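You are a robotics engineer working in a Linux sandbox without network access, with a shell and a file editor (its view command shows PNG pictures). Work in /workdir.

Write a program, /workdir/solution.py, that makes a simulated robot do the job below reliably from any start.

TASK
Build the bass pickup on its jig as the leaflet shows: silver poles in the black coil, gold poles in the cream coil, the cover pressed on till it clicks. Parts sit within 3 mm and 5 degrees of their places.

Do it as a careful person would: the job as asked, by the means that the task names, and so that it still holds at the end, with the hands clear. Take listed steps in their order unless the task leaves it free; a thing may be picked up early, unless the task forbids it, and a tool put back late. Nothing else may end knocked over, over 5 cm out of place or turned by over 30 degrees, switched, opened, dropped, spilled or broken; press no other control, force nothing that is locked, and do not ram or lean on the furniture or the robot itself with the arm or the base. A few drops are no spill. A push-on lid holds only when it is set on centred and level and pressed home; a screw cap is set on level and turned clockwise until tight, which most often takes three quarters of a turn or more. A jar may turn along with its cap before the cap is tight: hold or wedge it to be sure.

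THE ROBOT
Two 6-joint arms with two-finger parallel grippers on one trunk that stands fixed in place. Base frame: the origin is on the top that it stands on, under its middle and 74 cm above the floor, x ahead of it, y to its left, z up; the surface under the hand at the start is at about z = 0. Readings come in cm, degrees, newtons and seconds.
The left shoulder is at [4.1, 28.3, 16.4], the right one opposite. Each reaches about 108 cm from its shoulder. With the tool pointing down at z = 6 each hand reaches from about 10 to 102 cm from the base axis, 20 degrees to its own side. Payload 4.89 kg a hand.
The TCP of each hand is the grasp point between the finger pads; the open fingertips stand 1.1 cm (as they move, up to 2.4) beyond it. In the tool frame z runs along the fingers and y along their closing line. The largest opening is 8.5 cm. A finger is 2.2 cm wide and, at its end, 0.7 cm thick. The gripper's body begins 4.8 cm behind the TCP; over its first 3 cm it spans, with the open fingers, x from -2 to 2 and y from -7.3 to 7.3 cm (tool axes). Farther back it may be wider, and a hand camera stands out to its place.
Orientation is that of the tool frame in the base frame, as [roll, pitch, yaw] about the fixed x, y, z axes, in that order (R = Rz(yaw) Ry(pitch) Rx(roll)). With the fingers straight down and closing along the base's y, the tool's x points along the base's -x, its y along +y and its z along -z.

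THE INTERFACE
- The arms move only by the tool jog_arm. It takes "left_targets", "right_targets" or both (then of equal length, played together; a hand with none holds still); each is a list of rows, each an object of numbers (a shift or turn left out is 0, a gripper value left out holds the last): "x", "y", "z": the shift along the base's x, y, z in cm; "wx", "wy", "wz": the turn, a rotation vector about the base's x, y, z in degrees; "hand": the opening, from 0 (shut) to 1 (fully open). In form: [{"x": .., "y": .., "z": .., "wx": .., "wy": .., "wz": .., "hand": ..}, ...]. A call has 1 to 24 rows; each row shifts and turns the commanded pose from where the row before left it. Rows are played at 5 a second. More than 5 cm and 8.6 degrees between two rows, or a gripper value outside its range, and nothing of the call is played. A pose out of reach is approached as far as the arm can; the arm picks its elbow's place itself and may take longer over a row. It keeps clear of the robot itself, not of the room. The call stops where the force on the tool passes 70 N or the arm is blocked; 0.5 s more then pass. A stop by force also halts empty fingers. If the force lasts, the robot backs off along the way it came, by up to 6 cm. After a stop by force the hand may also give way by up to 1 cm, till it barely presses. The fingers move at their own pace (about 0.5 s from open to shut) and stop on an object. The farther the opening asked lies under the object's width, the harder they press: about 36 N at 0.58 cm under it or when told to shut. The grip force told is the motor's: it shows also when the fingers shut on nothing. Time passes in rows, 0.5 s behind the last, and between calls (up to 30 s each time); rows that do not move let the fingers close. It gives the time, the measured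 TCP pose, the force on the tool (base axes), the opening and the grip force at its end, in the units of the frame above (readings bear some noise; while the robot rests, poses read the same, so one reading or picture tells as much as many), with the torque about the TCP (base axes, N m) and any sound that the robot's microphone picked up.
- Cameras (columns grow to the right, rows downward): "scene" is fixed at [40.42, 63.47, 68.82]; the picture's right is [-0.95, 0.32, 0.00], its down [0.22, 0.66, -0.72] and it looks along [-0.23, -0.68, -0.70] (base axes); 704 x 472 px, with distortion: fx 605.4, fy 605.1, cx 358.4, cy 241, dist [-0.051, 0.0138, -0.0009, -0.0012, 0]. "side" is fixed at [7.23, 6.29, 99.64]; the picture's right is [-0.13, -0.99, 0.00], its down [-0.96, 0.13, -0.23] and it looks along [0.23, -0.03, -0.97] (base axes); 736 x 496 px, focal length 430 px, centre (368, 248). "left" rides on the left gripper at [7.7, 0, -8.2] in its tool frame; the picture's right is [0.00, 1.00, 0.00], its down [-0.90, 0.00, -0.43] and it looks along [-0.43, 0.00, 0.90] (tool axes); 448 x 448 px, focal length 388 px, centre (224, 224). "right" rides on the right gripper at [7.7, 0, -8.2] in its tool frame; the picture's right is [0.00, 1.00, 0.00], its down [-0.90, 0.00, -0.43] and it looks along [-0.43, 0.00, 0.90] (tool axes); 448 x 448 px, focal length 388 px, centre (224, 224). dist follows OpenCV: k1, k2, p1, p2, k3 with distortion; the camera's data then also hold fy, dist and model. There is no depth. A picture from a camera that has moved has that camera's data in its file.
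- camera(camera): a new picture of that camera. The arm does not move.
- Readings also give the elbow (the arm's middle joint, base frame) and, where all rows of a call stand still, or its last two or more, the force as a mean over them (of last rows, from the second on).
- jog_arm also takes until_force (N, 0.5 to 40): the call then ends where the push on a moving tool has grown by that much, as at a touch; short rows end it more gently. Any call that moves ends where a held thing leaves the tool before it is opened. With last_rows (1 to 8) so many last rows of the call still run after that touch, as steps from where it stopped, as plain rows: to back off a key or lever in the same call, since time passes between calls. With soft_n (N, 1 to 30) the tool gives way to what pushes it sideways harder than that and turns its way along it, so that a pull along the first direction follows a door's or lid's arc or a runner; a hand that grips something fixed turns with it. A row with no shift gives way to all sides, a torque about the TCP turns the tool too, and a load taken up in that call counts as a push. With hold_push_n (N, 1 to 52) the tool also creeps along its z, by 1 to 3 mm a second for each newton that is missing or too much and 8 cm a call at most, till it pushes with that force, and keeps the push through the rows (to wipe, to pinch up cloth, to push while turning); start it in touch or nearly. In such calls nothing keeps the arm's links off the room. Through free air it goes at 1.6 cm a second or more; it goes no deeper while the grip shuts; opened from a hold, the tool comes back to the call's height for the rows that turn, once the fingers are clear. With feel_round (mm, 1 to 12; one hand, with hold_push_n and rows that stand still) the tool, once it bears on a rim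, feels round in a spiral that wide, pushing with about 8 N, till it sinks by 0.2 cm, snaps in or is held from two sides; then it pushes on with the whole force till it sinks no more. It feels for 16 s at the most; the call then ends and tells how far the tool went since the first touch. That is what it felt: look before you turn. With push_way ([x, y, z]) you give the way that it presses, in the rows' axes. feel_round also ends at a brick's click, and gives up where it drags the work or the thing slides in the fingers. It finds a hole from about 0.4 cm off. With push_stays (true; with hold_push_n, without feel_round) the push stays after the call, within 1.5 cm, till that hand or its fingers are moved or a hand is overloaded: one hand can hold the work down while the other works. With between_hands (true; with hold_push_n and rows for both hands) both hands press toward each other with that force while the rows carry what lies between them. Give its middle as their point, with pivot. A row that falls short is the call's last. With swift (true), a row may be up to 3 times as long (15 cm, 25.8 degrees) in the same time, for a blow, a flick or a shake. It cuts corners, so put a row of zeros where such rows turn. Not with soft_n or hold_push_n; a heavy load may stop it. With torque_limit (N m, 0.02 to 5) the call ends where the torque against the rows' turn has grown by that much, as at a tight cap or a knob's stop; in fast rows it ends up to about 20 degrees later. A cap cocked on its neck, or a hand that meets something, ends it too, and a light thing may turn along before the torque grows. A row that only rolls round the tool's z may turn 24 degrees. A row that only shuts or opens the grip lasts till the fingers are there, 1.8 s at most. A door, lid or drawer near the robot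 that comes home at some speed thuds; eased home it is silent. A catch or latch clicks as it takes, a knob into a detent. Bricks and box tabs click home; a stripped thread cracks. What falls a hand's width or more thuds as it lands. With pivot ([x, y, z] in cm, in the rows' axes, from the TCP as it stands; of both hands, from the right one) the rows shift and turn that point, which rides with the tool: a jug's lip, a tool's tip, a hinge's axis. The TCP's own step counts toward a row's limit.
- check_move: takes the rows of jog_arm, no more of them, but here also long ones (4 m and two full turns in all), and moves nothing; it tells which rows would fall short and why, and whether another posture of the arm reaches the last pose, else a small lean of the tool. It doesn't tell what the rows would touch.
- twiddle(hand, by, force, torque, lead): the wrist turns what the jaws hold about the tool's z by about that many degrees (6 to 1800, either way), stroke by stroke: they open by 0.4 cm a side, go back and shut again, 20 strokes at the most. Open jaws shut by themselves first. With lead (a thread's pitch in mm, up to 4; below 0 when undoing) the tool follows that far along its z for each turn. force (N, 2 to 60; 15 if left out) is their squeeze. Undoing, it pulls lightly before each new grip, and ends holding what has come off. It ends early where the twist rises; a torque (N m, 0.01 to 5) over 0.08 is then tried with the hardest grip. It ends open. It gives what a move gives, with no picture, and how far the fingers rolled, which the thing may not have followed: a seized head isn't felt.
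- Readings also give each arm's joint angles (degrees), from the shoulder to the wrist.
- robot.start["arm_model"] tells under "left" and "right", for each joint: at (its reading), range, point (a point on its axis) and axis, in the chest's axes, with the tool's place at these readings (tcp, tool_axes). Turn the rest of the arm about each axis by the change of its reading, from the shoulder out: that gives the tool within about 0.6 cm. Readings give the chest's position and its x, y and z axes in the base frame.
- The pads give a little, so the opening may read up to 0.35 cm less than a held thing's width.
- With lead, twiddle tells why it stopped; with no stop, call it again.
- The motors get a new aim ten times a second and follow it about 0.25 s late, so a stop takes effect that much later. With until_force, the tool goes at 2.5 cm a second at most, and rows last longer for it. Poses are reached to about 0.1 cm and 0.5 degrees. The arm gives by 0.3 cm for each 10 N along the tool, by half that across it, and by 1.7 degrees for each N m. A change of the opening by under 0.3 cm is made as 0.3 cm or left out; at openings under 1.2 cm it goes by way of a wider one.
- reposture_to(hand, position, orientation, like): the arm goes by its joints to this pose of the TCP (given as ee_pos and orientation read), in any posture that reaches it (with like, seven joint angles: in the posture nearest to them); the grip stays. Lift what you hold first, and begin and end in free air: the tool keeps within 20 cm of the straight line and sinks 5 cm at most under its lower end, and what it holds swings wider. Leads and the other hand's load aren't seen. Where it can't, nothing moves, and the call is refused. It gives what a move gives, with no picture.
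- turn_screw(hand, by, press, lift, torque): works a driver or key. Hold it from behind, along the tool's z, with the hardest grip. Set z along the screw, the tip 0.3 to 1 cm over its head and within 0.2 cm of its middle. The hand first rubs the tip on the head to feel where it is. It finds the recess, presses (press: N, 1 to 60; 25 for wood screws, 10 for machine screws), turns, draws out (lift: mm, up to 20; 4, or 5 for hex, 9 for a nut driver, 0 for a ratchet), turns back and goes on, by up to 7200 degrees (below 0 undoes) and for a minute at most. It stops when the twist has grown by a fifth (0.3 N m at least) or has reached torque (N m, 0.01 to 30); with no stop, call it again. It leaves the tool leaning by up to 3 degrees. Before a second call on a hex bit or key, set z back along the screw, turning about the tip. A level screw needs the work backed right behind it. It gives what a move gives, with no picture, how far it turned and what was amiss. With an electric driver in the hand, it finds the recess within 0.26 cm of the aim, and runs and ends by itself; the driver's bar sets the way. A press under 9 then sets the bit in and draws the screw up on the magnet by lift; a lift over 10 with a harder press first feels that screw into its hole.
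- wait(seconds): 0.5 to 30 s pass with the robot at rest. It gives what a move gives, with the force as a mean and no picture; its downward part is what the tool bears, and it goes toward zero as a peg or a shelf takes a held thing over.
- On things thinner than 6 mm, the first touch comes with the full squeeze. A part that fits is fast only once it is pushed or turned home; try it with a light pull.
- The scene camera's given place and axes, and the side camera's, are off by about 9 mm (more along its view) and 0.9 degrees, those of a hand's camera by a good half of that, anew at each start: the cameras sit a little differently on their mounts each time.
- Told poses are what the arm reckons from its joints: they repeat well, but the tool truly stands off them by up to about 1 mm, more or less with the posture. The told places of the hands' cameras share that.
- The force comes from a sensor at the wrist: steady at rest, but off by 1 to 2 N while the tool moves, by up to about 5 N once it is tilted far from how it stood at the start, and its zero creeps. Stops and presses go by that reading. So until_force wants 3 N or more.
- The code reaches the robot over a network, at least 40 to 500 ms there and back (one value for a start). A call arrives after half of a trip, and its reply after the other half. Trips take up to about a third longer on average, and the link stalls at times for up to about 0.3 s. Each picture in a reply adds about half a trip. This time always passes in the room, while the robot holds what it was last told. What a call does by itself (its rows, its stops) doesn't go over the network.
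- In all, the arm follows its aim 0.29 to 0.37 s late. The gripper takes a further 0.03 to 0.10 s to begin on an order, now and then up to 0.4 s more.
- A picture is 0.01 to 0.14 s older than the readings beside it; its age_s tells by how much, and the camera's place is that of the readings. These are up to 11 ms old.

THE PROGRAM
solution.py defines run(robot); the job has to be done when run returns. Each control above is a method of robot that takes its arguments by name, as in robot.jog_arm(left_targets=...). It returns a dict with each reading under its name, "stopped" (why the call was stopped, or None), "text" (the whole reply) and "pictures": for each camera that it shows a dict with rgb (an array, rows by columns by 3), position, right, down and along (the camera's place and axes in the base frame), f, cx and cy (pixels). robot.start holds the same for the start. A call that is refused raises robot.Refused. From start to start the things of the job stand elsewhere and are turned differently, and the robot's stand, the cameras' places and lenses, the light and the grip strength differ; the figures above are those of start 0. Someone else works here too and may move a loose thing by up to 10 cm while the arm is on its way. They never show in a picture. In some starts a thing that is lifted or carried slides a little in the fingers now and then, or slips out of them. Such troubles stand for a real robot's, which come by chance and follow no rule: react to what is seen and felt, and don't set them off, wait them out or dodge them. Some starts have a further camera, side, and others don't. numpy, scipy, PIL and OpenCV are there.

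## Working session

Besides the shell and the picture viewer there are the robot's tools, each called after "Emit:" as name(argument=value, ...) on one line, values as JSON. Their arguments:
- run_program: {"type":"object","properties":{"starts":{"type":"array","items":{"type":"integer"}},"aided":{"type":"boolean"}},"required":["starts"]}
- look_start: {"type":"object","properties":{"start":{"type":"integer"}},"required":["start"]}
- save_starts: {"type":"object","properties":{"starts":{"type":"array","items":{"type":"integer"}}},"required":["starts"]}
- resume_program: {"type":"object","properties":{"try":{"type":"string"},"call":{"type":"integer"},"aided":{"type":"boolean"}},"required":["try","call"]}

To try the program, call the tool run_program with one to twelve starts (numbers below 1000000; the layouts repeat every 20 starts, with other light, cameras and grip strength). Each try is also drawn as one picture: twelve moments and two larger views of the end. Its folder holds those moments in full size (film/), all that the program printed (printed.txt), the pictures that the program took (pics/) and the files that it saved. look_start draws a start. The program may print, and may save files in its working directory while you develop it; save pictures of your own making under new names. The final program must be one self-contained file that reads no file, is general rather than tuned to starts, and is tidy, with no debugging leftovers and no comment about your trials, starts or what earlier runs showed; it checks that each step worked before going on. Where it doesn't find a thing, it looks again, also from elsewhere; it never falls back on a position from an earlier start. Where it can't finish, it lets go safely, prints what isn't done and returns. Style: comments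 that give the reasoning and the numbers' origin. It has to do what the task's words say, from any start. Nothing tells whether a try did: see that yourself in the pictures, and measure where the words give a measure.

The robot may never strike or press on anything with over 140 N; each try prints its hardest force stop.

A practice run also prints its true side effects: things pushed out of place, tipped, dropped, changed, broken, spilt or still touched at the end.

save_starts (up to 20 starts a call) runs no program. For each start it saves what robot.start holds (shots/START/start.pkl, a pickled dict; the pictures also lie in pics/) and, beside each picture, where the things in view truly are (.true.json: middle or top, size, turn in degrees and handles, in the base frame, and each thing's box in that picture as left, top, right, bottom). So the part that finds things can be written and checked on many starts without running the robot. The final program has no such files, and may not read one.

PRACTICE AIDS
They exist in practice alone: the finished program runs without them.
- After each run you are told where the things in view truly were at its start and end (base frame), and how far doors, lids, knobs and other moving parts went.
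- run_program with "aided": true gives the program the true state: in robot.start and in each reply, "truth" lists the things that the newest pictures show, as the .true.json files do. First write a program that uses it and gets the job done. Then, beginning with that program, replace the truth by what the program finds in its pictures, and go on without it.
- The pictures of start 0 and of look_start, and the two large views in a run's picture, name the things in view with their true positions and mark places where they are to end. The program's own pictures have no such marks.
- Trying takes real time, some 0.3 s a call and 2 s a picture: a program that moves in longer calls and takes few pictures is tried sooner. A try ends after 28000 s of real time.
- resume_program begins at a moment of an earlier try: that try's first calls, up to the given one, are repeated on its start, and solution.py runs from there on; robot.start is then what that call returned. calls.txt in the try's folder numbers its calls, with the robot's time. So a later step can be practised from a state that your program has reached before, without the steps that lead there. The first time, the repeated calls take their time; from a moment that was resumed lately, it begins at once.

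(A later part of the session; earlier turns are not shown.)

```bash
cd /workdir && cat src/c_vision.py src/d_search.py
```

```text
# ---------------------------------------------------------------- pictures and model fitting

class Lens:
    """One hand camera: its told place on the tool, how far it truly sits off that, and its colour cast."""

    def __init__(self, picture, tool):
        told = np.eye(4)
        told[:3, :3] = Rotation.from_matrix(np.c_[picture["right"], picture["down"], picture["along"]]).as_matrix()
        told[:3, 3] = picture["position"]
        self.told, self.error = inv(tool) @ told, np.eye(4)
        self.balance = np.ones(3)


class View:
    """One hand camera picture, with the tool's pose and the fingers' opening at that moment."""

    def __init__(self, picture, lens, tool, gap):
        self.lens, self.tool, self.gap = lens, tool, gap
        self.focal = picture["f"]
        self.centre = np.array([picture["cx"], picture["cy"]]) - 0.5  # pixel middles are whole numbers
        self.image = cv2.GaussianBlur(np.asarray(picture["rgb"], np.float32), (0, 0), 0.7)
        self.size = np.array(self.image.shape[1::-1])
        # Most of a picture is plain, so its median step over 1 px is the grain; an edge must top it.
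        grain = np.median(np.linalg.norm(np.diff(self.image, axis=1), axis=2))
        self.faint = max(2.5, 2.0 * grain)

    @property
    def camera(self):
        # Reckoned from the tool, so that picture and fingers share the arm's error of about 1 mm.
        return self.tool @ self.lens.told @ self.lens.error

    @property
    def fingers(self):
        return self.tool, finger_boxes(self.gap)

    def project(self, points):
        local = carry(inv(self.camera), points)
        return local[..., :2] / np.maximum(local[..., 2:], 1.0) * self.focal + self.centre

    def inside(self, pixels, margin=3):
        return ((pixels > margin) & (pixels < self.size - 1 - margin)).all(-1)

    def sample(self, pixels, image=None):
        pixels = pixels.astype(np.float32)
        return cv2.remap(self.image if image is None else image, pixels[..., 0], pixels[..., 1],
                         cv2.INTER_CUBIC, borderMode=cv2.BORDER_REPLICATE)

    def shows(self, points, solids=()):
        return self.inside(self.project(points)) & ~hidden(points, self.camera[:3, 3], [self.fingers, *solids])

    def clear_of_fingers(self):
        mask = np.ones(self.image.shape[:2], np.float32)
        for solid in finger_boxes(self.gap):
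            pixels = self.project(carry(self.tool, corners_of(solid)))
            cv2.fillConvexPoly(mask, cv2.convexHull(pixels.round().astype(np.int32)), 0)
        return cv2.erode(mask, np.ones((9, 9)))


def find_edges(view, shape, T, solids, reach):
    """Looks for the picture's edge within `reach` pixels across each visible edge of the model.

    Returns the model points, their normals in the picture, how far off the edge lies along the
    normal, and whether there was one.
    """
    edges = shape.edges_from(carry(inv(T), view.camera[:3, 3]))
    edges = edges[view.shows(carry(T, edges[:, :3]), [(T, shape.boxes), *solids])]
    if not len(edges):
        return edges[:, :3], np.zeros((0, 2)), np.zeros(0), np.zeros(0, bool)
    pixels = view.project(carry(T, edges[:, :3]))
    along = view.project(carry(T, edges[:, :3] + 0.01 * edges[:, 3:6])) - pixels
    along /= np.linalg.norm(along, axis=1, keepdims=True) + 1e-12
    normal = along[:, ::-1] * [-1, 1]

    offsets = np.arange(-reach - 1, reach + 1.25, 0.5)
    across = pixels[:, None] + offsets[:, None] * normal[:, None]
    profile = sum(view.sample(across + k * along[:, None]) for k in (-1, 0, 1)) / 3
    strength = np.linalg.norm(profile[:, 2:] - profile[:, :-2], axis=2)
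    before, middle, after = strength[:, :-2], strength[:, 1:-1], strength[:, 2:]
    offsets = offsets[2:-2]
    # An edge stands out from the slope of mere shading. Its worth is capped, so that a strong
    # foreign edge doesn't outvote a clear one in the right place.
    peak = (middle >= before) & (middle > after) & (middle > strength.min(1, keepdims=True) + view.faint)
    worth = peak * np.minimum(middle / (4 * view.faint), 1)
    rows = np.arange(len(edges))

    expected, spread = np.zeros(len(edges)), 0.6 * reach
    if reach > 3:
        # Far from home, all points first vote for one common shift in the picture.
        votes = ndimage.gaussian_filter1d(worth, 1.5 + reach / 8, axis=1)
        steps = np.arange(-reach, reach + 0.5, 1.0)
        shifts = grid(steps, steps, 0)[:, :2]
        shifts = shifts[np.linalg.norm(shifts, axis=1) <= reach]
        columns = np.round((shifts @ normal.T + reach) * 2).astype(int)
        expected, spread = normal @ shifts[votes[rows, columns].sum(1).argmax()], 1.5 + reach / 4
    worth = worth * np.exp(-0.5 * ((offsets - expected[:, None]) / spread) ** 2)
    best = worth.argmax(1)
    a, b, c = before[rows, best], middle[rows, best], after[rows, best]
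    off = offsets[best] + 0.25 * (a - c) / np.minimum(a - 2 * b + c, -1e-6)
    return edges[:, :3], normal, off, worth[rows, best] > 0.02


# Leeway of a fit about its first guess (cm along, then radians about the thing's x, y, z).
FLAT = np.array([2.0, 2.0, 0.002, 1e-4, 1e-4, 0.2])    # lying flat at a known height
LEVEL = np.array([2.0, 2.0, 1.0, 1e-4, 1e-4, 0.2])     # level, at any height
FREE = np.array([2.0, 2.0, 2.0, 0.5, 0.5, 0.3])
JIG_LEEWAY = np.array([2.0, 2.0, 0.05, 0.003, 0.003, 0.2])  # on the bench, as well as the arm knows that
MOUNT_LEEWAY = np.array([1.0, 1.0, 1.0, 0.02, 0.02, 0.02])  # twice the stated 5 mm and 0.5 degrees


def fit(shape, guess, views, leeway, solids=(), reach=10, lens=None):
    """Moves the model until its edges lie on the pictures'; with `lens`, finds its mount as well.

    Returns the pose and the share of the visible edges that are then found within a pixel.
    """
    T = guess
    stiffness = 1 / np.r_[leeway, MOUNT_LEEWAY if lens else []] ** 2
    for span in [r for r in (24, 16, 10, 6, 4) if r <= reach] + [3, 2, 2]:
        slopes, misses = [], []
        for view in views:
            points, normal, off, found = find_edges(view, shape, T, solids, span)
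            points, normal = points[found], normal[found]
            relative = inv(view.camera) @ T
            local = carry(relative, points)
            # How far the edge moves along its normal (px) for each cm that the point moves.
            slope = np.c_[normal, -(normal * local[:, :2]).sum(1) / local[:, 2]] * view.focal / local[:, 2:]
            own = slope @ relative[:3, :3]
            slopes.append(np.c_[own, np.cross(points, own), -slope, -np.cross(local, slope)])
            misses.append(off[found])
        slopes, misses = np.vstack(slopes)[:, :len(stiffness)], np.concatenate(misses)
        if len(misses) < 8:
            return guess, 0.0
        strayed = np.r_[step_of(inv(guess) @ T), step_of(lens.error) if lens else []]
        step = np.zeros(len(stiffness))
        for scale in (2 * span, span, span / 2, span / 4, span / 4, span / 4):
            # Cauchy weights shed wrong edges. Neighbours share their error, hence the low 0.3.
            weight = 0.3 / (1 + ((misses - slopes @ step) / scale) ** 2)
            step = np.linalg.solve(slopes.T @ (slopes * weight[:, None]) + np.diag(stiffness),
                                   slopes.T @ (weight * misses) - stiffness * strayed)
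        T = T @ nudge(step[:6])
        if lens:
            lens.error = lens.error @ nudge(step[6:])
    return T, agreement(shape, T, views, solids)


def fit_close(shape, guess, views, leeway, solids=(), reach=10):
    """Like fit, for pictures from close by, where the light decides which of a pole's edges show."""
    models = (POLE_FACE, POLE_OUTLINE) if shape is POLE else (shape,)
    return max((fit(model, guess, views, leeway, solids, reach) for model in models), key=lambda result: result[1])


def agreement(shape, T, views, solids=()):
    """The share of the visible edges that are found within a pixel.

    The tool's told pose errs with the arm's posture, so pictures taken from different places
    differ by up to 3 pixels: among several, each may be shifted as a whole.
    """
    hits = []
    for view in views:
        _, normal, off, found = find_edges(view, shape, T, solids, 2 if len(views) == 1 else 4)
        shift = np.zeros(2)
        for scale in (4, 1, 0.5) if len(views) > 1 else ():
            weighted = normal.T * found / (1 + ((off - normal @ shift) / scale) ** 2)
            shift = np.linalg.solve(weighted @ normal + 0.5 * np.eye(2), weighted @ off)
        hits.append(found & (abs(off - normal @ shift) < 1.0))
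    hits = np.concatenate(hits)
    # A few stray points at a picture's border prove nothing.
    return hits.sum() / max(len(hits), 0.3 * len(shape.edges))


def colour_at(points, views, solids=()):
    """The median colour of those of the points that the views show, with the cast taken out."""
    colours = [view.sample(view.project(points)[None])[0][view.shows(points, solids)] * view.lens.balance
               for view in views]
    colours = np.vstack(colours)
    return np.median(colours, axis=0) if len(colours) else np.full(3, np.nan)


# ---------------------------------------------------------------- searching the bench

CELL = 0.1  # cm per pixel of a map; about what a survey picture resolves


def around(T, reach):
    """The area (x from, x to, y from, y to) within this reach of a pose."""
    return T[0, 3] - reach, T[0, 3] + reach, T[1, 3] - reach, T[1, 3] + reach


def bench_map(views, height, area):
    """The views, redrawn as seen from straight above on the plane at this height.

    Returns each cell's place, edge (a complex number: clearness, and twice the direction) and
    colour. Where views overlap, the steepest and nearest counts most.
    """
    x0, x1, y0, y1 = area
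    xs, ys = np.meshgrid(np.arange(x0, x1, CELL), np.arange(y0, y1, CELL), indexing="ij")
    cells = np.dstack([xs, ys, np.full(xs.shape, height)])
    edges, colours, total = np.zeros(xs.shape, complex), np.zeros(cells.shape), np.full(xs.shape, 1e-9)
    for view in views:
        pixels = view.project(cells)
        sight = view.camera[:3, 3] - cells
        distance = np.linalg.norm(sight, axis=2)
        weight = view.inside(pixels) * (view.sample(pixels, view.clear_of_fingers()) > 0.9)
        weight = weight * (sight[..., 2] / distance) ** 6 * (30 / distance) ** 2
        image = view.sample(pixels)
        slope = cv2.Sobel(image, cv2.CV_32F, 0, 1) / 8 + 1j * cv2.Sobel(image, cv2.CV_32F, 1, 0) / 8
        doubled = (slope ** 2).sum(2)
        edges += weight * doubled / (abs(doubled) + (1.5 * view.faint) ** 2)
        colours += weight[..., None] * image * view.lens.balance
        total += weight
    return cells, edges / total, np.maximum(colours / total[..., None], 0.01)


def peaks(scores, width, enough):
    """The cells that score enough, and more than any other in a square of this width; best first."""
    cells = np.argwhere((scores == ndimage.maximum_filter(scores, int(width / CELL))) & (scores > enough))
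    return sorted(map(tuple, cells), key=lambda at: -scores[at])


def proposals(shape, views, area, lie):
    """Poses in the area for the shape lying like this, best first: its upper edges are matched at every turn."""
    rim = shape.edges_from(carry(inv(lie), 100 * UP))
    rim = np.c_[carry(lie, rim[:, :3]), rim[:, 3:6] @ lie[:3, :3].T]
    level = np.sort(rim[:, 2])[len(rim) // 2]
    rim = rim[abs(rim[:, 2] - level) < 0.5]
    cells, edges, _ = bench_map(views, level, area)
    length = np.linalg.norm(rim[:, :2], axis=1).max()
    size = [fft.next_fast_len(n + int((length + 1) / CELL)) for n in edges.shape]
    blur = 0.6 + length / 8  # covers the 2 degrees by which the nearest turn can be off
    spectrum = fft.fft2(ndimage.gaussian_filter(edges, blur).astype(np.complex64), size)
    best, best_yaw = np.full(edges.shape, -np.inf), np.zeros(edges.shape)
    for yaw in [0] if length < 0.5 else range(0, 180, 4):
        along = carry(pose(yaw=yaw), rim[:, 3:6])
        at = np.round(carry(pose(yaw=yaw), rim[:, :3])[:, :2] / CELL).astype(int)
        kernel = np.zeros(size, np.complex64)
        np.add.at(kernel, tuple(at.T), -(along[:, 0] + 1j * along[:, 1]) ** 2 * blur / len(rim))
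        score = fft.ifft2(spectrum * fft.fft2(kernel).conj()).real[:edges.shape[0], :edges.shape[1]]
        best_yaw[score > best] = yaw
        best = np.maximum(best, score)
    # True places score 0.35 and more, plain bench under 0.1.
    return [pose(*cells[at][:2], 0, best_yaw[at]) @ lie for at in peaks(best, 1.0, 0.15)]


def largest_patch(mask, least_area):
    labels, count = ndimage.label(ndimage.binary_opening(mask, iterations=2))
    areas = np.bincount(labels.ravel(), minlength=2)[1:] * CELL ** 2
    return labels == areas.argmax() + 1 if areas.max() > least_area else None


def saturation(colour):
    return 1 - colour.min(-1) / colour.max(-1)


class Thing:
    def __init__(self, name, shape, T, quality=1.0):
        self.name, self.shape, self.pose, self.quality = name, shape, T, quality
        self.seen_close, self.tries = False, 0
        self.views = []  # of a thing that lies askew, the pictures that together give its pose

    @property
    def solid(self):
        return self.pose, self.shape.boxes

    @property
    def outside(self):
        return carry(self.pose, self.shape.skin)

    @property
    def middle(self):
        return self.pose @ pose(z=self.shape.size[2] / 2)

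    @property
    def lying(self):
        return tilt_of(self.pose) > 35

    def covers(self, T, margin):
        """Whether the pose lies on this thing, as seen from above."""
        point = carry(inv(self.pose), T[:3, 3])[:2]
        return any(((low[:2] - margin < point) & (point < high[:2] + margin)).all()
                   for low, high in self.shape.boxes if low[2] < 1)


def find_jig(view, area):
    """The jig's pose as this one picture shows it, or None."""
    fits = [fit(JIG, T, [view], FREE, reach=24) for T in proposals(JIG, [view], area, pose())[:3]]
    T, quality = max(fits, key=lambda result: result[1], default=(None, 0))
    return pose(*T[:3, 3], yaw_of(T)) if quality > 0.65 else None


def find_mount(lens, views, jig):
    """Finds how the camera sits from its views all round the jig. Returns the jig's pose and the agreement.

    A camera that sits off its told place shows the jig off by as much, in a direction that turns with the hand.
    That gives a first guess of the jig's place and the camera's shift, which the edges then refine.
    """
    lens.error = np.eye(4)
    seen = [(view.camera[:3, :3], T) for view in views if (T := find_jig(view, around(jig, 12))) is not None]
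    if len(seen) > 2:
        slopes = np.vstack([np.c_[np.eye(3, 2), -axes] for axes, _ in seen])
        x, y, *shift = np.linalg.lstsq(slopes, np.concatenate([T[:3, 3] for _, T in seen]), rcond=None)[0]
        jig, lens.error = pose(x, y, 0, yaw_of(seen[0][1])), pose(*shift)
    for reach in 24, 16:
        jig, quality = fit(JIG, jig, views, JIG_LEEWAY, reach=reach, lens=lens)
    return jig, quality


def find_leaflet(views, area):
    """The leaflet's board, by the foot of its white paper. Its drawings look like the parts."""
    cells, _, colours = bench_map(views, 0.0, area)
    # Most bright cells are the bench's pale wood, and paper is bluer than that by 0.3.
    bright, warmth = colours.min(2) > 0.6, np.log(colours[..., 0] / colours[..., 2])
    paper = largest_patch(bright & (warmth < np.median(warmth[bright]) - 0.18) & (cells[..., 0] > 35), 30)
    if paper is None:
        return None
    columns = np.flatnonzero(paper.any(0))[::3]
    foot = cells[paper.argmax(0)[columns], columns]
    slope, offset = stats.siegelslopes(foot[:, 0], foot[:, 1])
    middle, half = (foot[0, 1] + foot[-1, 1]) / 2, (foot[-1, 1] - foot[0, 1]) / 2 + 5
    # The board is 27 cm high and leans back by 0.7 cm for each cm up: a flight of steps.
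    steps = [box(12 - 0.35 * z, half, z, z + 3, (11.5 + 0.35 * z, 0)) for z in range(0, 27, 3)]
    return Thing("leaflet", Shape(steps), pose(offset + slope * middle, middle, 0, -np.degrees(np.arctan(slope))))


def name_by_colour(shape, T, views, solids=()):
    """What an upright thing of this shape is, or None where its colour shows it to be something else.

    Colours count in units of the jig's green.
    """
    if shape in (RACK, PLATE_REST):
        return "rack" if shape is RACK else "plate rest"
    if shape is POLE:
        # Seen from straight above, a top glares white; so the yellowest view decides.
        tops = np.array([colour_at(carry(T, shape.spots), [view], solids) for view in views])
        tops = tops[tops[:, 0] > (0.5 if len(views) > 1 else 0.15)]  # from close by it may mirror the dark hand
        if not len(tops):
            return None
        # From close by, silver stays under 0.2 and gold over 1.0; the bench's wood lies between.
        warmth = np.log(tops[:, 0] / tops[:, 2]).max()
        return "gold pole" if warmth > 0.7 else "silver pole" if warmth < 0.35 or len(views) > 1 else None
    colour = colour_at(carry(T, shape.spots), views, solids)
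    red, green, blue = colour
    if shape is COVER:
        return "cover" if red > 1.7 * max(green, blue) else None
    if shape is COIL:
        return "black coil" if colour.max() < 0.7 else "cream coil" if colour.min() > 0.7 else None
    if shape is MAGNET:
        return "magnet" if saturation(colour) < 0.25 and 0.25 < green < 1.1 else None
    return "plate"


# For each shape: the height it comes at, how many to look for, and the agreement that true ones reach.
SOUGHT = [(COVER, 0, 1, 0.7), (RACK, 0, 1, 0.75), (COIL, 0, 2, 0.68), (MAGNET, REST_TOP, 1, 0.7),
          (PLATE_REST, 0, 1, 0.75), (POLE, 0, 10, 0.6)]


def showing(views, T):
    return [view for view in views if view.inside(view.project(T[:3, 3]), margin=-30)]


def find_upright(views, area, known):
    """The things that stand upright in the area, apart from those that are known already."""
    found = []
    for shape, height, most, enough in SOUGHT:
        count, tries = sum(thing.shape is shape for thing in known), 0
        for guess in proposals(shape, views, area, pose(z=height)) if count < most else []:
            # The plate may lie over one of the larger things, and these may lie over a rest.
            others = [thing for thing in known + found
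                      if shape is POLE or thing.shape not in (PLATE, PLATE_REST, MAGNET_REST)]
            seen_in, pieces = showing(views, guess), [guess @ pose(*solid.mean(0)) for solid in shape.boxes]
            if not seen_in or any(thing.covers(piece, 1.1 if thing.shape is POLE else 0.55)
                                  for thing in others for piece in pieces):
                continue
            solids = [thing.solid for thing in known + found if apart(thing.pose, guess) < 16]
            T, quality = fit(shape, guess, seen_in, FLAT if shape is POLE else LEVEL, solids, reach=4)
            # The arm knows the bench's height better than the pictures do.
            base = height if T[2, 3] > height / 2 else 0
            name = quality > enough and abs(T[2, 3] - base) < 0.4 and name_by_colour(shape, T, seen_in, solids)
            if name and tilt_of(T) < 2:
                found.append(Thing(name, shape, raised(T, base - T[2, 3]), quality))
                count += 1
            tries += 1
            if count == most or tries > most + 12:
                break
    return found


def find_bars(views, area, ground):
    """Poles that lie on their side on the ground of this height, clearest first.

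    A lying pole mirrors its surroundings and has a streak of glare, so its edges mislead. But its
    tint differs from that on all four sides of it, in light as in shadow.
    """
    cells, _, colours = bench_map(views, ground + 0.65, area)  # between its axis and its top
    logs = cv2.GaussianBlur(np.log(colours + 0.03).astype(np.float32), (0, 0), 1.0)
    tints = logs - 0.85 * logs.mean(2, keepdims=True)
    sides = list(itertools.product((-0.6, 0, 0.6), (0.65, -0.65)))
    inside, outside = [(-0.9, 0), (0.9, 0)] + [(x, 0) for x, _ in sides], [(-1.3, 0), (1.3, 0)] + sides

    def tint_at(yaw, x, y):
        dx, dy, _ = carry(pose(yaw=yaw), [x, y, 0]) / CELL
        return cv2.warpAffine(tints, np.array([[1, 0, -dy], [0, 1, -dx]]), tints.shape[1::-1],
                              borderMode=cv2.BORDER_REPLICATE)

    best, best_yaw = np.zeros(tints.shape[:2]), np.zeros(tints.shape[:2])
    for yaw in range(0, 180, 6):
        inner, outer = (np.array([tint_at(yaw, *spot) for spot in spots]) for spots in (inside, outside))
        steps = np.linalg.norm(inner - outer, axis=3)
        uneven = np.linalg.norm(inner - inner.mean(0), axis=3).max(0)
        # The weakest side tells whether it is a bar at all, the mean of all sides where its middle is.
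        score = np.sqrt(np.maximum(steps.min(0) - uneven, 0) * steps.mean(0))
        best_yaw[score > best] = yaw
        best = np.maximum(best, score)
    found = []
    for i, j in peaks(best, 2.0, 0.12):  # the faintest is silver on the bench's wood, at 0.15 to 0.25
        red, green, blue = logs[i, j]
        # Silver is plain white and gold yellow; the bench's wood lies between them, 0.25 to 0.4 warm.
        silver = red - blue < 0.17 and abs(red - green) < 0.1 and green > -0.4
        gold = red - blue > 0.5 and 0.05 < red - green < 0.4 and green > -0.7
        # A thing's own edges can mimic a bar: one on top must be twice as clear, or whiter than the cream coil.
        if (silver or gold) and (ground < 0.1 or best[i, j] > 0.25 or red - blue < 0.03):
            T = pose(*cells[i, j, :2], ground + POLE_WIDTH / 2, best_yaw[i, j] + 90, roll=90) @ pose(z=-1.1)
            found.append(Thing("silver pole" if silver else "gold pole", POLE, T))
    return found


def find_strayed_poles(views, area, known):
    """Poles that lie on their side, on the bench or on top of a thing, or that stand on top of one."""
    x0, x1, y0, y1 = area
    poles, solids = find_bars(views, area, 0), [thing.solid for thing in known]
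    for thing in known:
        ground = thing.pose[2, 3] + thing.shape.boxes[0][1, 2]
        if thing.shape.size[0] < 5 or thing.shape.size[2] > 4 or thing.lying:
            continue
        if not (x0 < thing.pose[0, 3] < x1 and y0 < thing.pose[1, 3] < y1):
            continue
        patch = around(thing.pose, 8.5)
        on_top = find_bars(views, patch, ground)
        for guess in proposals(POLE, views, patch, pose(z=ground))[:12]:
            seen_in = showing(views, guess)
            T, quality = fit(POLE, guess, seen_in, FLAT, solids, reach=4) if len(seen_in) > 1 else (guess, 0)
            name = quality > 0.75 and name_by_colour(POLE, T, seen_in, solids)
            on_top += [Thing(name, POLE, T)] if name else []
        poles += [pole for pole in on_top if thing.covers(pole.middle, 0)]
    found = []
    for pole in poles:
        if distance_to(carry(pole.pose, np.outer([0.4, 1.1, 1.8], UP)), solids) > 0.3:
            found.append(pole)
            solids.append(pole.solid)
    return found


def about_middle(shape, T):
    return pose(z=shape.size[2] / 2) @ T @ pose(z=-shape.size[2] / 2)


def clearance(points, solids):
    """How far the points are from the bench or a thing; below 0 if they are sunk into one."""
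    return min(points[:, 2].min(), distance_to(points, solids))


def fit_askew(shape, guess, views, solids):
    if shape is not MAGNET:
        return fit(shape, guess, views, FREE, solids)
    # The magnet's edges lie so close together that they hardly show its roll and its height.
    # It is kept flat or on edge, and let down onto what bears it.
    T, quality = fit(shape, guess, views, FREE * [1, 1, 1, 0.06, 1, 1], solids, reach=4)
    drop = clearance(carry(T, shape.skin), solids)
    return raised(T, -drop) if 0 < drop < 0.4 else T, quality


def find_askew(name, shape, views, area, known):
    """One of the larger parts, which may lean on something, lie on it, or lie on its side. A list of one or none."""
    solids = [thing.solid for thing in known]
    bearers = [thing.solid for thing in known if thing.name != "leaflet"]

    def plausible(T, slack):
        """Whether it has its colour, and is on the bench or on a thing but sunk into neither."""
        points, seen_in = carry(T, shape.skin), showing(views, T)
        # A coil on its side shows its winding, which is alike in both; and the plate may hide what bears it.
        return (seen_in and (shape is COIL and abs(T[2, 2]) < 0.8 or name_by_colour(shape, T, seen_in) == name)
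                and clearance(points, solids) > -slack
                and clearance(points, bearers) < slack + (2.2 if shape is PLATE else 0))

    def ranked(guesses):
        fits = [fit_askew(shape, T, showing(views, T), solids) for T in guesses]
        return sorted((result for result in fits if plausible(result[0], 0.4)), key=lambda result: -result[1])

    _, width, height = shape.size
    sides = {PLATE: (), COVER: SIGNS}.get(shape, (1,))
    guesses = []
    for lie in [pose()] + [pose(0, s * height / 2, width / 2, roll=90 * s) for s in sides]:
        for ledge in 0, 1.1, 2.3, 3.4, 4.5:  # the things on the bench offer ledges up to the finished pickup's height
            # Any straight edge looks somewhat like the magnet, so it may come far down the list.
            likely = (T for T in proposals(shape, views, area, raised(lie, ledge))[:80] if plausible(T, 1.5))
            guesses += itertools.islice(likely, 8 if shape is MAGNET else 3)
    best = ranked(guesses)[:3]
    tilts = [pose(pitch=12 * s) for s in SIGNS] + [pose(roll=18 * s) for s in SIGNS if shape is not MAGNET]
    best += ranked([T @ about_middle(shape, tilt) for T, _ in best for tilt in tilts])
    T, quality = max(best, key=lambda result: result[1], default=(None, 0))
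    if quality < 0.7:
        return []
    if T[2, 2] < 0 and shape not in (PLATE, COVER):  # the others are alike above and below
        T = T @ about_middle(shape, pose(roll=180))
    note("askew", name, round(quality, 2), T[:3, 3].round(1), round(tilt_of(T)))
    thing = Thing(name, shape, T, quality)
    thing.views = showing(views, T)
    return [thing]
```

```bash
cd /workdir && cat src/e_hand.py src/f_bench.py
```

```text
# ---------------------------------------------------------------- the arms

class Unfinished(Exception):
    """The job can't go on; the text says why."""


class Setback(Exception):
    """Something went wrong that a fresh look and another try may put right."""


FULL_GAP = 8.5
FINGERS_DOWN = np.diag([-1.0, 1.0, -1.0, 1.0])  # at yaw 0 the camera is on the robot's side
CAMERA_AT, CAMERA_ALONG = np.array([7.7, 0.0, -8.1]), np.array([-0.43, 0.0, 0.90])
# From the arm model: the wrist is this far behind the TCP, and this far inside the arm's plane.
WRIST_BACK, WRIST_ASIDE = 24.2, 13.4
AHEAD, AWAY = 20, 130  # swings for parking: clear of the work, and clear of the bench round the arm's own base
PARKING_HEIGHT = 34    # the fingertips are then 6 cm over the leaflet
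BEAR = 0.3             # commanded this far into the work, the hand bears on it with about 8 N


def tool_pose(position, yaw, lean=0.0):
    """Fingers down; a positive lean swings them away from the camera, which then looks flatter."""
    return pose(*position, yaw, -lean) @ FINGERS_DOWN


def viewpoint(target, distance, yaw, lean):
    """The tool's pose from which the camera looks at the target. A lean of -25 looks straight down."""
    turn = tool_pose([0, 0, 0], yaw, lean)
    return tool_pose(np.asarray(target) - carry(turn, CAMERA_AT + distance * CAMERA_ALONG), yaw, lean)


def backed_off(tool, distance):
    return tool @ pose(z=-distance)


@functools.lru_cache
def hand_skin(gap):
    """The hand's outside in the tool frame: fingers, knuckles, body, camera and the block opposite it."""
    fingers = finger_boxes(gap)
    body = [box(1.2, 6.4 + gap / 9, -8.5, -5.5), box(3.8, 4.0, -22, -7.8),
            box(1.8, 1.5, -11, -7.5, (8.4, 0)), box(1.0, 1.5, -11, -7, (-4.3, 0))]
    return np.vstack([skin(fingers[:4], 0.6), skin(fingers[4:] + body, 2.0)])


class Hand:
    """One arm with its gripper and camera."""

    def __init__(self, robot, side):
        self.robot, self.side = robot, side
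        self.outward = 1 if side == "left" else -1
        self.base = np.array(robot.start["arm_model"][side]["point"][0][:2])
        self.heard = ""
        self.read(robot.start)
        self.lens = Lens(robot.camera(camera=side)["pictures"][side], self.tool)
        self.aim = self.tool                # the commanded pose, which rows start from
        self.thing, self.held = None, None  # what it holds, and that thing's pose in the tool frame

    def read(self, reply):
        self.reply = reply
        roll, pitch, yaw = reply[self.side + "_orientation"]
        self.tool = pose(*reply[self.side + "_ee_pos"], yaw, pitch, roll)
        self.gap = reply[self.side + "_finger_gap"]
        self.force = np.array(reply[self.side + "_force"])
        self.heard += str(reply.get("heard", ""))

    @property
    def outside(self):
        """Points all over the hand and what it holds, in the tool frame."""
        points = hand_skin(round(self.gap, 1))
        return np.vstack([points, carry(self.held, self.thing.shape.skin)]) if self.thing else points

    # ------------------------------------------------------------ the arm's posture

    def heading(self, tool):
        """Where the arm points for this pose of the tool."""
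        x, y = backed_off(tool, WRIST_BACK)[:2, 3] - self.base
        return np.degrees(np.arctan2(y, x) + self.outward * np.arcsin(min(WRIST_ASIDE / np.hypot(x, y), 1)))

    def twist(self, tool):
        """About the last joint's angle for this pose; its range is +-175 degrees."""
        return wrap(yaw_of(tool @ FINGERS_DOWN) - self.heading(tool))

    def wrist(self, tool):
        """The middles of the wrist's three housings, each about 5 cm in radius."""
        across = pose(yaw=self.heading(tool))[:3, 1]
        back = np.cross(across, tool[:3, 2])
        last = backed_off(tool, WRIST_BACK)[:3, 3]
        first = last + 10 * back / np.linalg.norm(back)
        return np.array([last, first, first + self.outward * WRIST_ASIDE * across])

    def suits(self, tool):
        """Whether the last joint has room, and the wrist stays off the arm's upper link and the bench."""
        wrist = self.wrist(tool)
        return abs(self.twist(tool)) < 160 and np.linalg.norm(wrist[0, :2] - self.base) > 24.5 and wrist[:, 2].min() > 12

    def parking(self, swing):
        """High up, with the arm swung this far outward from straight ahead."""
        angle = np.radians(swing) - np.arcsin(WRIST_ASIDE / 42)
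        x, y = self.base + 42 * np.array([np.cos(angle), self.outward * np.sin(angle)])
        return tool_pose([x, y, PARKING_HEIGHT], swing * self.outward)

    @property
    def swing(self):
        """How far out the arm is parked, or None if it isn't."""
        swing = self.outward * self.heading(self.aim)
        parked = swing > AHEAD - 2 and np.linalg.norm((self.parking(swing) - self.aim)[:3, 3]) < 2
        return swing if parked else None

    # ------------------------------------------------------------ moving

    def rows(self, path, step, turn):
        """(row, pose) pairs from the commanded pose along the path; yaw and lean change evenly."""
        rows, last = [], self.aim
        for goal in path:
            start = last
            yaws = np.array([self.heading(T) + self.twist(T) for T in (start, goal)])
            leans = [step_of(pose(yaw=-yaw) @ T @ FINGERS_DOWN)[3:] for T, yaw in zip((start, goal), yaws)]
            angle = abs(yaws[1] - yaws[0]) + np.degrees(np.linalg.norm(leans[1] - leans[0]))
            n = int(np.ceil(max(np.linalg.norm(goal[:3, 3] - start[:3, 3]) / step, angle / turn) - 1e-3))
            for k in range(1, n + 1):
                mix = np.array([1 - k / n, k / n])
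                T = pose(*mix @ [start[:3, 3], goal[:3, 3]], mix @ yaws)
                T = T @ nudge(np.r_[0, 0, 0, mix @ leans]) @ FINGERS_DOWN
                # The robot takes rows to two decimals; following suit keeps the errors from adding up.
                change = np.r_[T[:3, 3] - last[:3, 3], np.degrees(step_of(T @ inv(last))[3:])].round(2)
                T[:3, 3] = last[:3, 3] + change[:3]
                T[:3, :3] = Rotation.from_rotvec(change[3:], degrees=True).as_matrix() @ last[:3, :3]
                rows.append((dict(zip(("x", "y", "z", "wx", "wy", "wz"), change.tolist())), T))
                last = T
        return rows

    def can_follow(self, path):
        rows = [row for row, _ in self.rows(path, 18.0, 45.0)]
        if not 0 < len(rows) <= 24:
            return not rows
        return "every row is in reach" in self.robot.check_move(**{self.side + "_targets": rows})["text"]

    def jog(self, rows, **options):
        """Plays the rows. Returns why the arm stopped early, or None."""
        for first in range(0, len(rows), 24):
            batch = rows[first:first + 24]
            self.read(self.robot.jog_arm(**{self.side + "_targets": [row for row, _ in batch]}, **options))
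            self.aim, stopped = batch[-1][1], self.reply["stopped"]
            off = np.linalg.norm((self.aim - self.tool)[:3, 3])
            # With nothing pushing on it, the tool is within 0.1 cm of where it is commanded to.
            if stopped or "out of reach" in self.reply["text"] or off > 0.2 and np.linalg.norm(self.force) < 3:
                self.aim = self.tool
            if off > 1.5 and "feel_round" not in options:
                stopped = stopped or "it fell short"
            if self.thing and (self.gap < 0.25 or "left the tool" in str(stopped)):
                raise Setback(f"the {self.lose().name} slipped out")
            if stopped:
                return stopped
        return None

    def move(self, *path, step=4.0, gap=None):
        # A still row at the end lets the arm settle: a picture is up to 0.14 s older than its pose.
        rows = self.rows(path, min(step, 2.5) if self.thing else step, 8.0)
        rows.append(({}, rows[-1][1] if rows else self.aim))
        if gap is not None:
            rows[0][0]["hand"] = gap / FULL_GAP
        stopped = self.jog(rows)
        if stopped:
            raise Setback(f"the {self.side} arm stopped: {stopped}")

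    def swing_to(self, swing):
        if abs(swing - self.swing) > 2:
            self.move(*map(self.parking, np.linspace(self.swing, swing, 7)))

    def probe(self, shift):
        """Creeps along the shift until it touches with 5 N. Returns whether it did."""
        start = self.aim
        rows = self.rows([shifted(start, shift)], 0.2, 8.0)
        stopped = rows and self.jog(rows + [({}, rows[-1][1])], until_force=5)
        if stopped and "row's line" in stopped:
            self.aim = shifted(start, shift * ((self.tool - start)[:3, 3] @ shift) / (shift @ shift))
        return bool(stopped)

    def lower(self, height):
        """Goes straight down until it bears on something, or the TCP is at this height.

        A touch backs off by a varying amount. So the arm, which gives 0.3 cm for 10 N, is then
        commanded a little further: that reads the true height, and takes a part over a chamfer.
        """
        for _ in range(4):
            if self.aim[2, 3] < height + 0.05 or not self.probe((height - self.aim[2, 3]) * UP):
                break
            self.move(raised(self.aim, -BEAR))
            if self.tool[2, 3] - self.aim[2, 3] > BEAR / 2:
                break

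    def ease(self):
        """Takes the push off."""
        self.move(raised(self.aim, self.tool[2, 3] - self.aim[2, 3] + 0.05))

    def feel(self):
        """Feels 3 mm round for the opening under what the hand holds, and pushes it in."""
        if not self.jog([({}, self.aim)] * 2, hold_push_n=8, feel_round=3, push_way=[0, 0, -1]):
            # The search ran out with its push still on. Off the work, the tool shows where it is commanded to.
            self.aim = self.tool
            self.move(raised(self.aim, 0.5))
            self.aim = self.tool

    # ------------------------------------------------------------ fingers and camera

    def set_gap(self, gap):
        self.jog([({"hand": min(gap / FULL_GAP, 1.0)}, self.aim)])

    def lose(self):
        thing, self.thing = self.thing, None
        thing.pose = self.tool @ self.held
        return thing

    def let_go(self, spare):
        """Opens by so much and draws back along the fingers."""
        if self.thing:
            self.lose()
        self.set_gap(self.gap + spare)
        self.move(backed_off(self.aim, 1.5), backed_off(self.aim, 4.5), step=1.0)

    def look(self):
        return View(self.robot.camera(camera=self.side)["pictures"][self.side], self.lens, self.tool, self.gap)


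# ---------------------------------------------------------------- what is on the bench


class Bench:
    """The two hands, and every thing's place as last seen."""

    def __init__(self, robot):
        self.hands = [Hand(robot, "left"), Hand(robot, "right")]
        self.tall = [Thing("mast", MAST, pose())]  # things that paths must go round
        self.arm_bases = [Thing("arm base", ARM_BASE, pose(*hand.base)) for hand in self.hands]
        self.built = []                            # the jig and the parts on it
        self.loose = []
        self.failed_grips = []                     # tool poses that are better not tried again
        self.working = self.hands[0]               # the hand that the other has last made way for

    @property
    def jig(self):
        return self.built[0]

    def solids(self, near, *left_out):
        return [thing.solid for thing in self.built + self.loose
                if thing not in left_out and apart(thing.pose, near) < 20]

    def on_the_work(self, thing):
        return thing.pose[2, 3] > JIG_TOP and self.jig.covers(thing.middle, 0)

    def other(self, hand):
        return self.hands[1 - self.hands.index(hand)]

    # ------------------------------------------------------------ getting about

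    def room_from_tall(self, hand, tool, points):
        """check_move keeps the wrist off the mast, which is part of the robot, but not off the leaflet."""
        tall = [thing.solid for thing in self.tall]
        return min(distance_to(carry(tool, points), tall), distance_to(hand.wrist(tool), tall[1:]) - 6)

    def route(self, hand, goal, *onward):
        """A path over everything low and round everything tall that the arm can follow, or None."""
        points = hand.outside
        # The finished pickup is 4.8 cm tall.
        height = max([4.8] + [thing.outside[:, 2].max() for thing in self.loose]) + 1.2
        first, last = (raised(T, max(0, height - carry(T, points)[:, 2].min())) for T in (hand.aim, goal))
        # Between x = 21 and 32 the hand can spin freely: its camera stands out by 10 cm.
        free_first, free_last = (pose(x=np.clip(T[0, 3], 21, 32) - T[0, 3]) @ T for T in (first, last))
        middle = [pose(28 - T[0, 3], -T[1, 3]) @ T for T in (first, last)]
        # Leaving or entering a tight place is fine; the way between must be no tighter.
        least = min([2.0] + [self.room_from_tall(hand, T, points) - 0.3 for T in (hand.aim, goal)])
        for between in [], [free_first, free_last], [free_first, *middle, free_last]:
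            path = [first, *between, last, goal]
            if (all(self.room_from_tall(hand, T, points) >= least for _, T in hand.rows(path, 2.0, 12.0))
                    and hand.can_follow([*path, *onward])):
                return path
        return None

    def park(self, hand):
        if hand.swing is None:
            hand.move(*self.route(hand, hand.parking(AHEAD)) or [raised(hand.aim, 10), hand.parking(AHEAD)])

    def make_way(self, hand, goal):
        """Parks the other arm, right round where the goal is near its base, and brings this one back."""
        self.working, other = hand, self.other(hand)
        self.park(other)
        if np.linalg.norm(goal[:2, 3] - other.base) < 32:
            other.swing_to(AWAY)
        if hand.swing:
            hand.swing_to(AHEAD)

    # ------------------------------------------------------------ looking

    def views_from(self, hand, places, most=None):
        """Pictures from those of the places that the open hand can get to."""
        views = []
        for place in places:
            if len(views) != most and self.room_from_tall(hand, place, hand_skin(FULL_GAP)) > 1.5:
                self.make_way(hand, place)
                if hand.gap < FULL_GAP - 0.5:
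                    hand.set_gap(FULL_GAP)
                path = self.route(hand, place)
                if path:
                    hand.move(*path)
                    views.append(hand.look())
        return views

    def wide_views(self, hand, shift=0.0):
        """Four pictures from 32 cm up, 37 cm square, that overlap by half."""
        return self.views_from(hand, [viewpoint([x + shift, (y + shift) * hand.outward, 0], 32, 0, -22)
                                      for x, y in [(38, 27), (20, 27), (38, 9), (22, 4)]])

    def rear_view(self, hand, shift=0.0):
        """The strip beside the mast, seen from in front."""
        return self.views_from(hand, [viewpoint([6, (15 + shift) * hand.outward, 0], 32, -170 * hand.outward, -5)])

    def locate_jig(self, hand, views):
        """The jig's rough pose, from one picture, the likeliest first: they don't yet agree with each other."""
        for shift in 0.0, 4.0, -4.0:
            for view in reversed(self.wide_views(hand, shift) if shift else views):
                jig = find_jig(view, (5, 45, -25, 30))
                if jig is not None:
                    return jig
        raise Unfinished("the jig wasn't found")

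    def calibrate(self, hand, wide_views):
        """Finds the jig, and from views all round it how this hand's camera sits and tints."""
        rough = self.jig.pose if self.built else self.locate_jig(hand, wide_views)
        for distance in 19.5, 23.0:
            # Turning the hand shows a sideways error of the mount, leaning it an error in depth.
            turns = [(90, 15), (0, -15), (-90, 15), (-90, -25), (-175, 0)]
            views = self.views_from(hand, [viewpoint(carry(rough, 2 * UP), distance, yaw * hand.outward, lean)
                                           for yaw, lean in turns])
            jig, quality = find_mount(hand.lens, views, rough)
            if quality > 0.8 and len(views) > 3:
                break
        else:
            raise Unfinished(f"the {hand.side} camera's pictures of the jig don't agree")
        # Only views from other places can tell a roll of the camera from a turn of the jig.
        jig, quality = fit(JIG, jig, views + wide_views, JIG_LEEWAY, reach=10, lens=hand.lens)
        note("mount", hand.side, round(quality, 2), step_of(hand.lens.error), step_of(jig))
        # Under white light the jig's wood has 1.27 times its green in red and 0.69 in blue.
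        hand.lens.balance = np.array([1.27, 1.0, 0.69]) / colour_at(carry(jig, JIG.spots), views + wide_views)
        # The jig's y is made to point to its lettered side, whose brightness varies the more.
        strips = [carry(jig, grid(np.arange(-3, 3, 0.05), s * np.array([2.8, 3.0, 3.2]), 0.9)) for s in SIGNS]
        busy = [np.mean([view.sample(view.project(strip)[None])[0, :, 1].std() for view in views]) for strip in strips]
        self.built = [Thing("jig", JIG, jig @ pose(yaw=180 * np.argmax(busy)))]

    @property
    def area(self):
        """This station's part of the bench. The next one's small parts, some much like poles, begin 36 cm to the left."""
        y = self.jig.pose[1, 3]
        return -6, 56, y - 44, y + 35

    def get_ready(self):
        # The hands may start just behind the leaflet's top, which is yet to be found: they rise and pass over it.
        for hand in self.hands:
            hand.move(raised(hand.aim, max(0, PARKING_HEIGHT - hand.aim[2, 3])))
            self.park(hand)
        views = []
        for hand in self.hands:
            wide = self.wide_views(hand)
            self.calibrate(hand, wide)
            views += wide + self.rear_view(hand)
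        self.tall += filter(None, [find_leaflet(views, (-6, 60, -40, 40))])
        self.take_stock(views, self.area)

    def take_stock(self, views, area, missed=None):
        """Finds the loose parts in the area anew; the missed one also if it has fallen over."""
        x0, x1, y0, y1 = area
        old = [thing for thing in self.loose if thing.shape not in (RACK, PLATE_REST, MAGNET_REST)
               and x0 + 2 < thing.pose[0, 3] < x1 - 2 and y0 + 2 < thing.pose[1, 3] < y1 - 2]
        self.loose = [thing for thing in self.loose if thing not in old]
        found = []

        def known():
            return self.tall + self.arm_bases + self.built + self.loose + found

        if all(thing.shape is not PLATE for thing in known()):  # it mostly leans on another part
            found += find_askew("plate", PLATE, views, area, known())
        found += [thing for thing in find_upright(views, area, known())
                  if thing.shape is not POLE or thing.pose[1, 3] < self.area[3]]
        if missed and missed.shape is POLE:
            found += find_strayed_poles(views, area, known())
        elif missed:
            # A part on its side can pass for a poorly seen upright one.
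            vague = [thing for thing in found if thing.name == missed.name and thing.quality < 0.87]
            found = [thing for thing in found if thing not in vague]
            if all(thing.name != missed.name for thing in known()):
                found += find_askew(missed.name, missed.shape, views, area, known()) or vague
        for thing in found:
            for before in old:
                if before.shape is thing.shape and before.lying == thing.lying and apart(before.pose, thing.pose) < 0.5:
                    thing.tries, thing.seen_close = before.tries, before.seen_close
                    thing.name = before.name if before.seen_close else thing.name
            if thing.shape is MAGNET and thing.pose[2, 3] == REST_TOP:
                self.loose.append(Thing("magnet rest", MAGNET_REST, raised(thing.pose, -REST_TOP)))
        self.loose += found
        note("stock", [(t.name, t.pose[:3, 3].round(1).tolist(), round(tilt_of(t.pose)), round(float(t.quality), 2)) for t in found])

    def survey(self, missed, shift):
        views = [view for hand in self.hands for view in self.wide_views(hand, shift) + self.rear_view(hand, shift)]
        self.loose = [thing for thing in self.loose if thing.shape is not PLATE_REST]  # it may have been misjudged
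        self.take_stock(views, self.area, missed)

    def look_round(self, T, missed=None):
        """Takes stock within 14 cm of this place, from three sides: further than a thing gets moved."""
        views = []
        for hand in self.working, self.other(self.working):
            places = [viewpoint([*T[:2, 3], 0], 30, yaw * hand.outward, lean)
                      for lean in (-12, 5) for yaw in (80, -20, -110, -170)]
            views += self.views_from(hand, filter(hand.suits, places), 3 - len(views))
            if len(views) >= 2:
                return self.take_stock(views, around(T, 14), missed)
```

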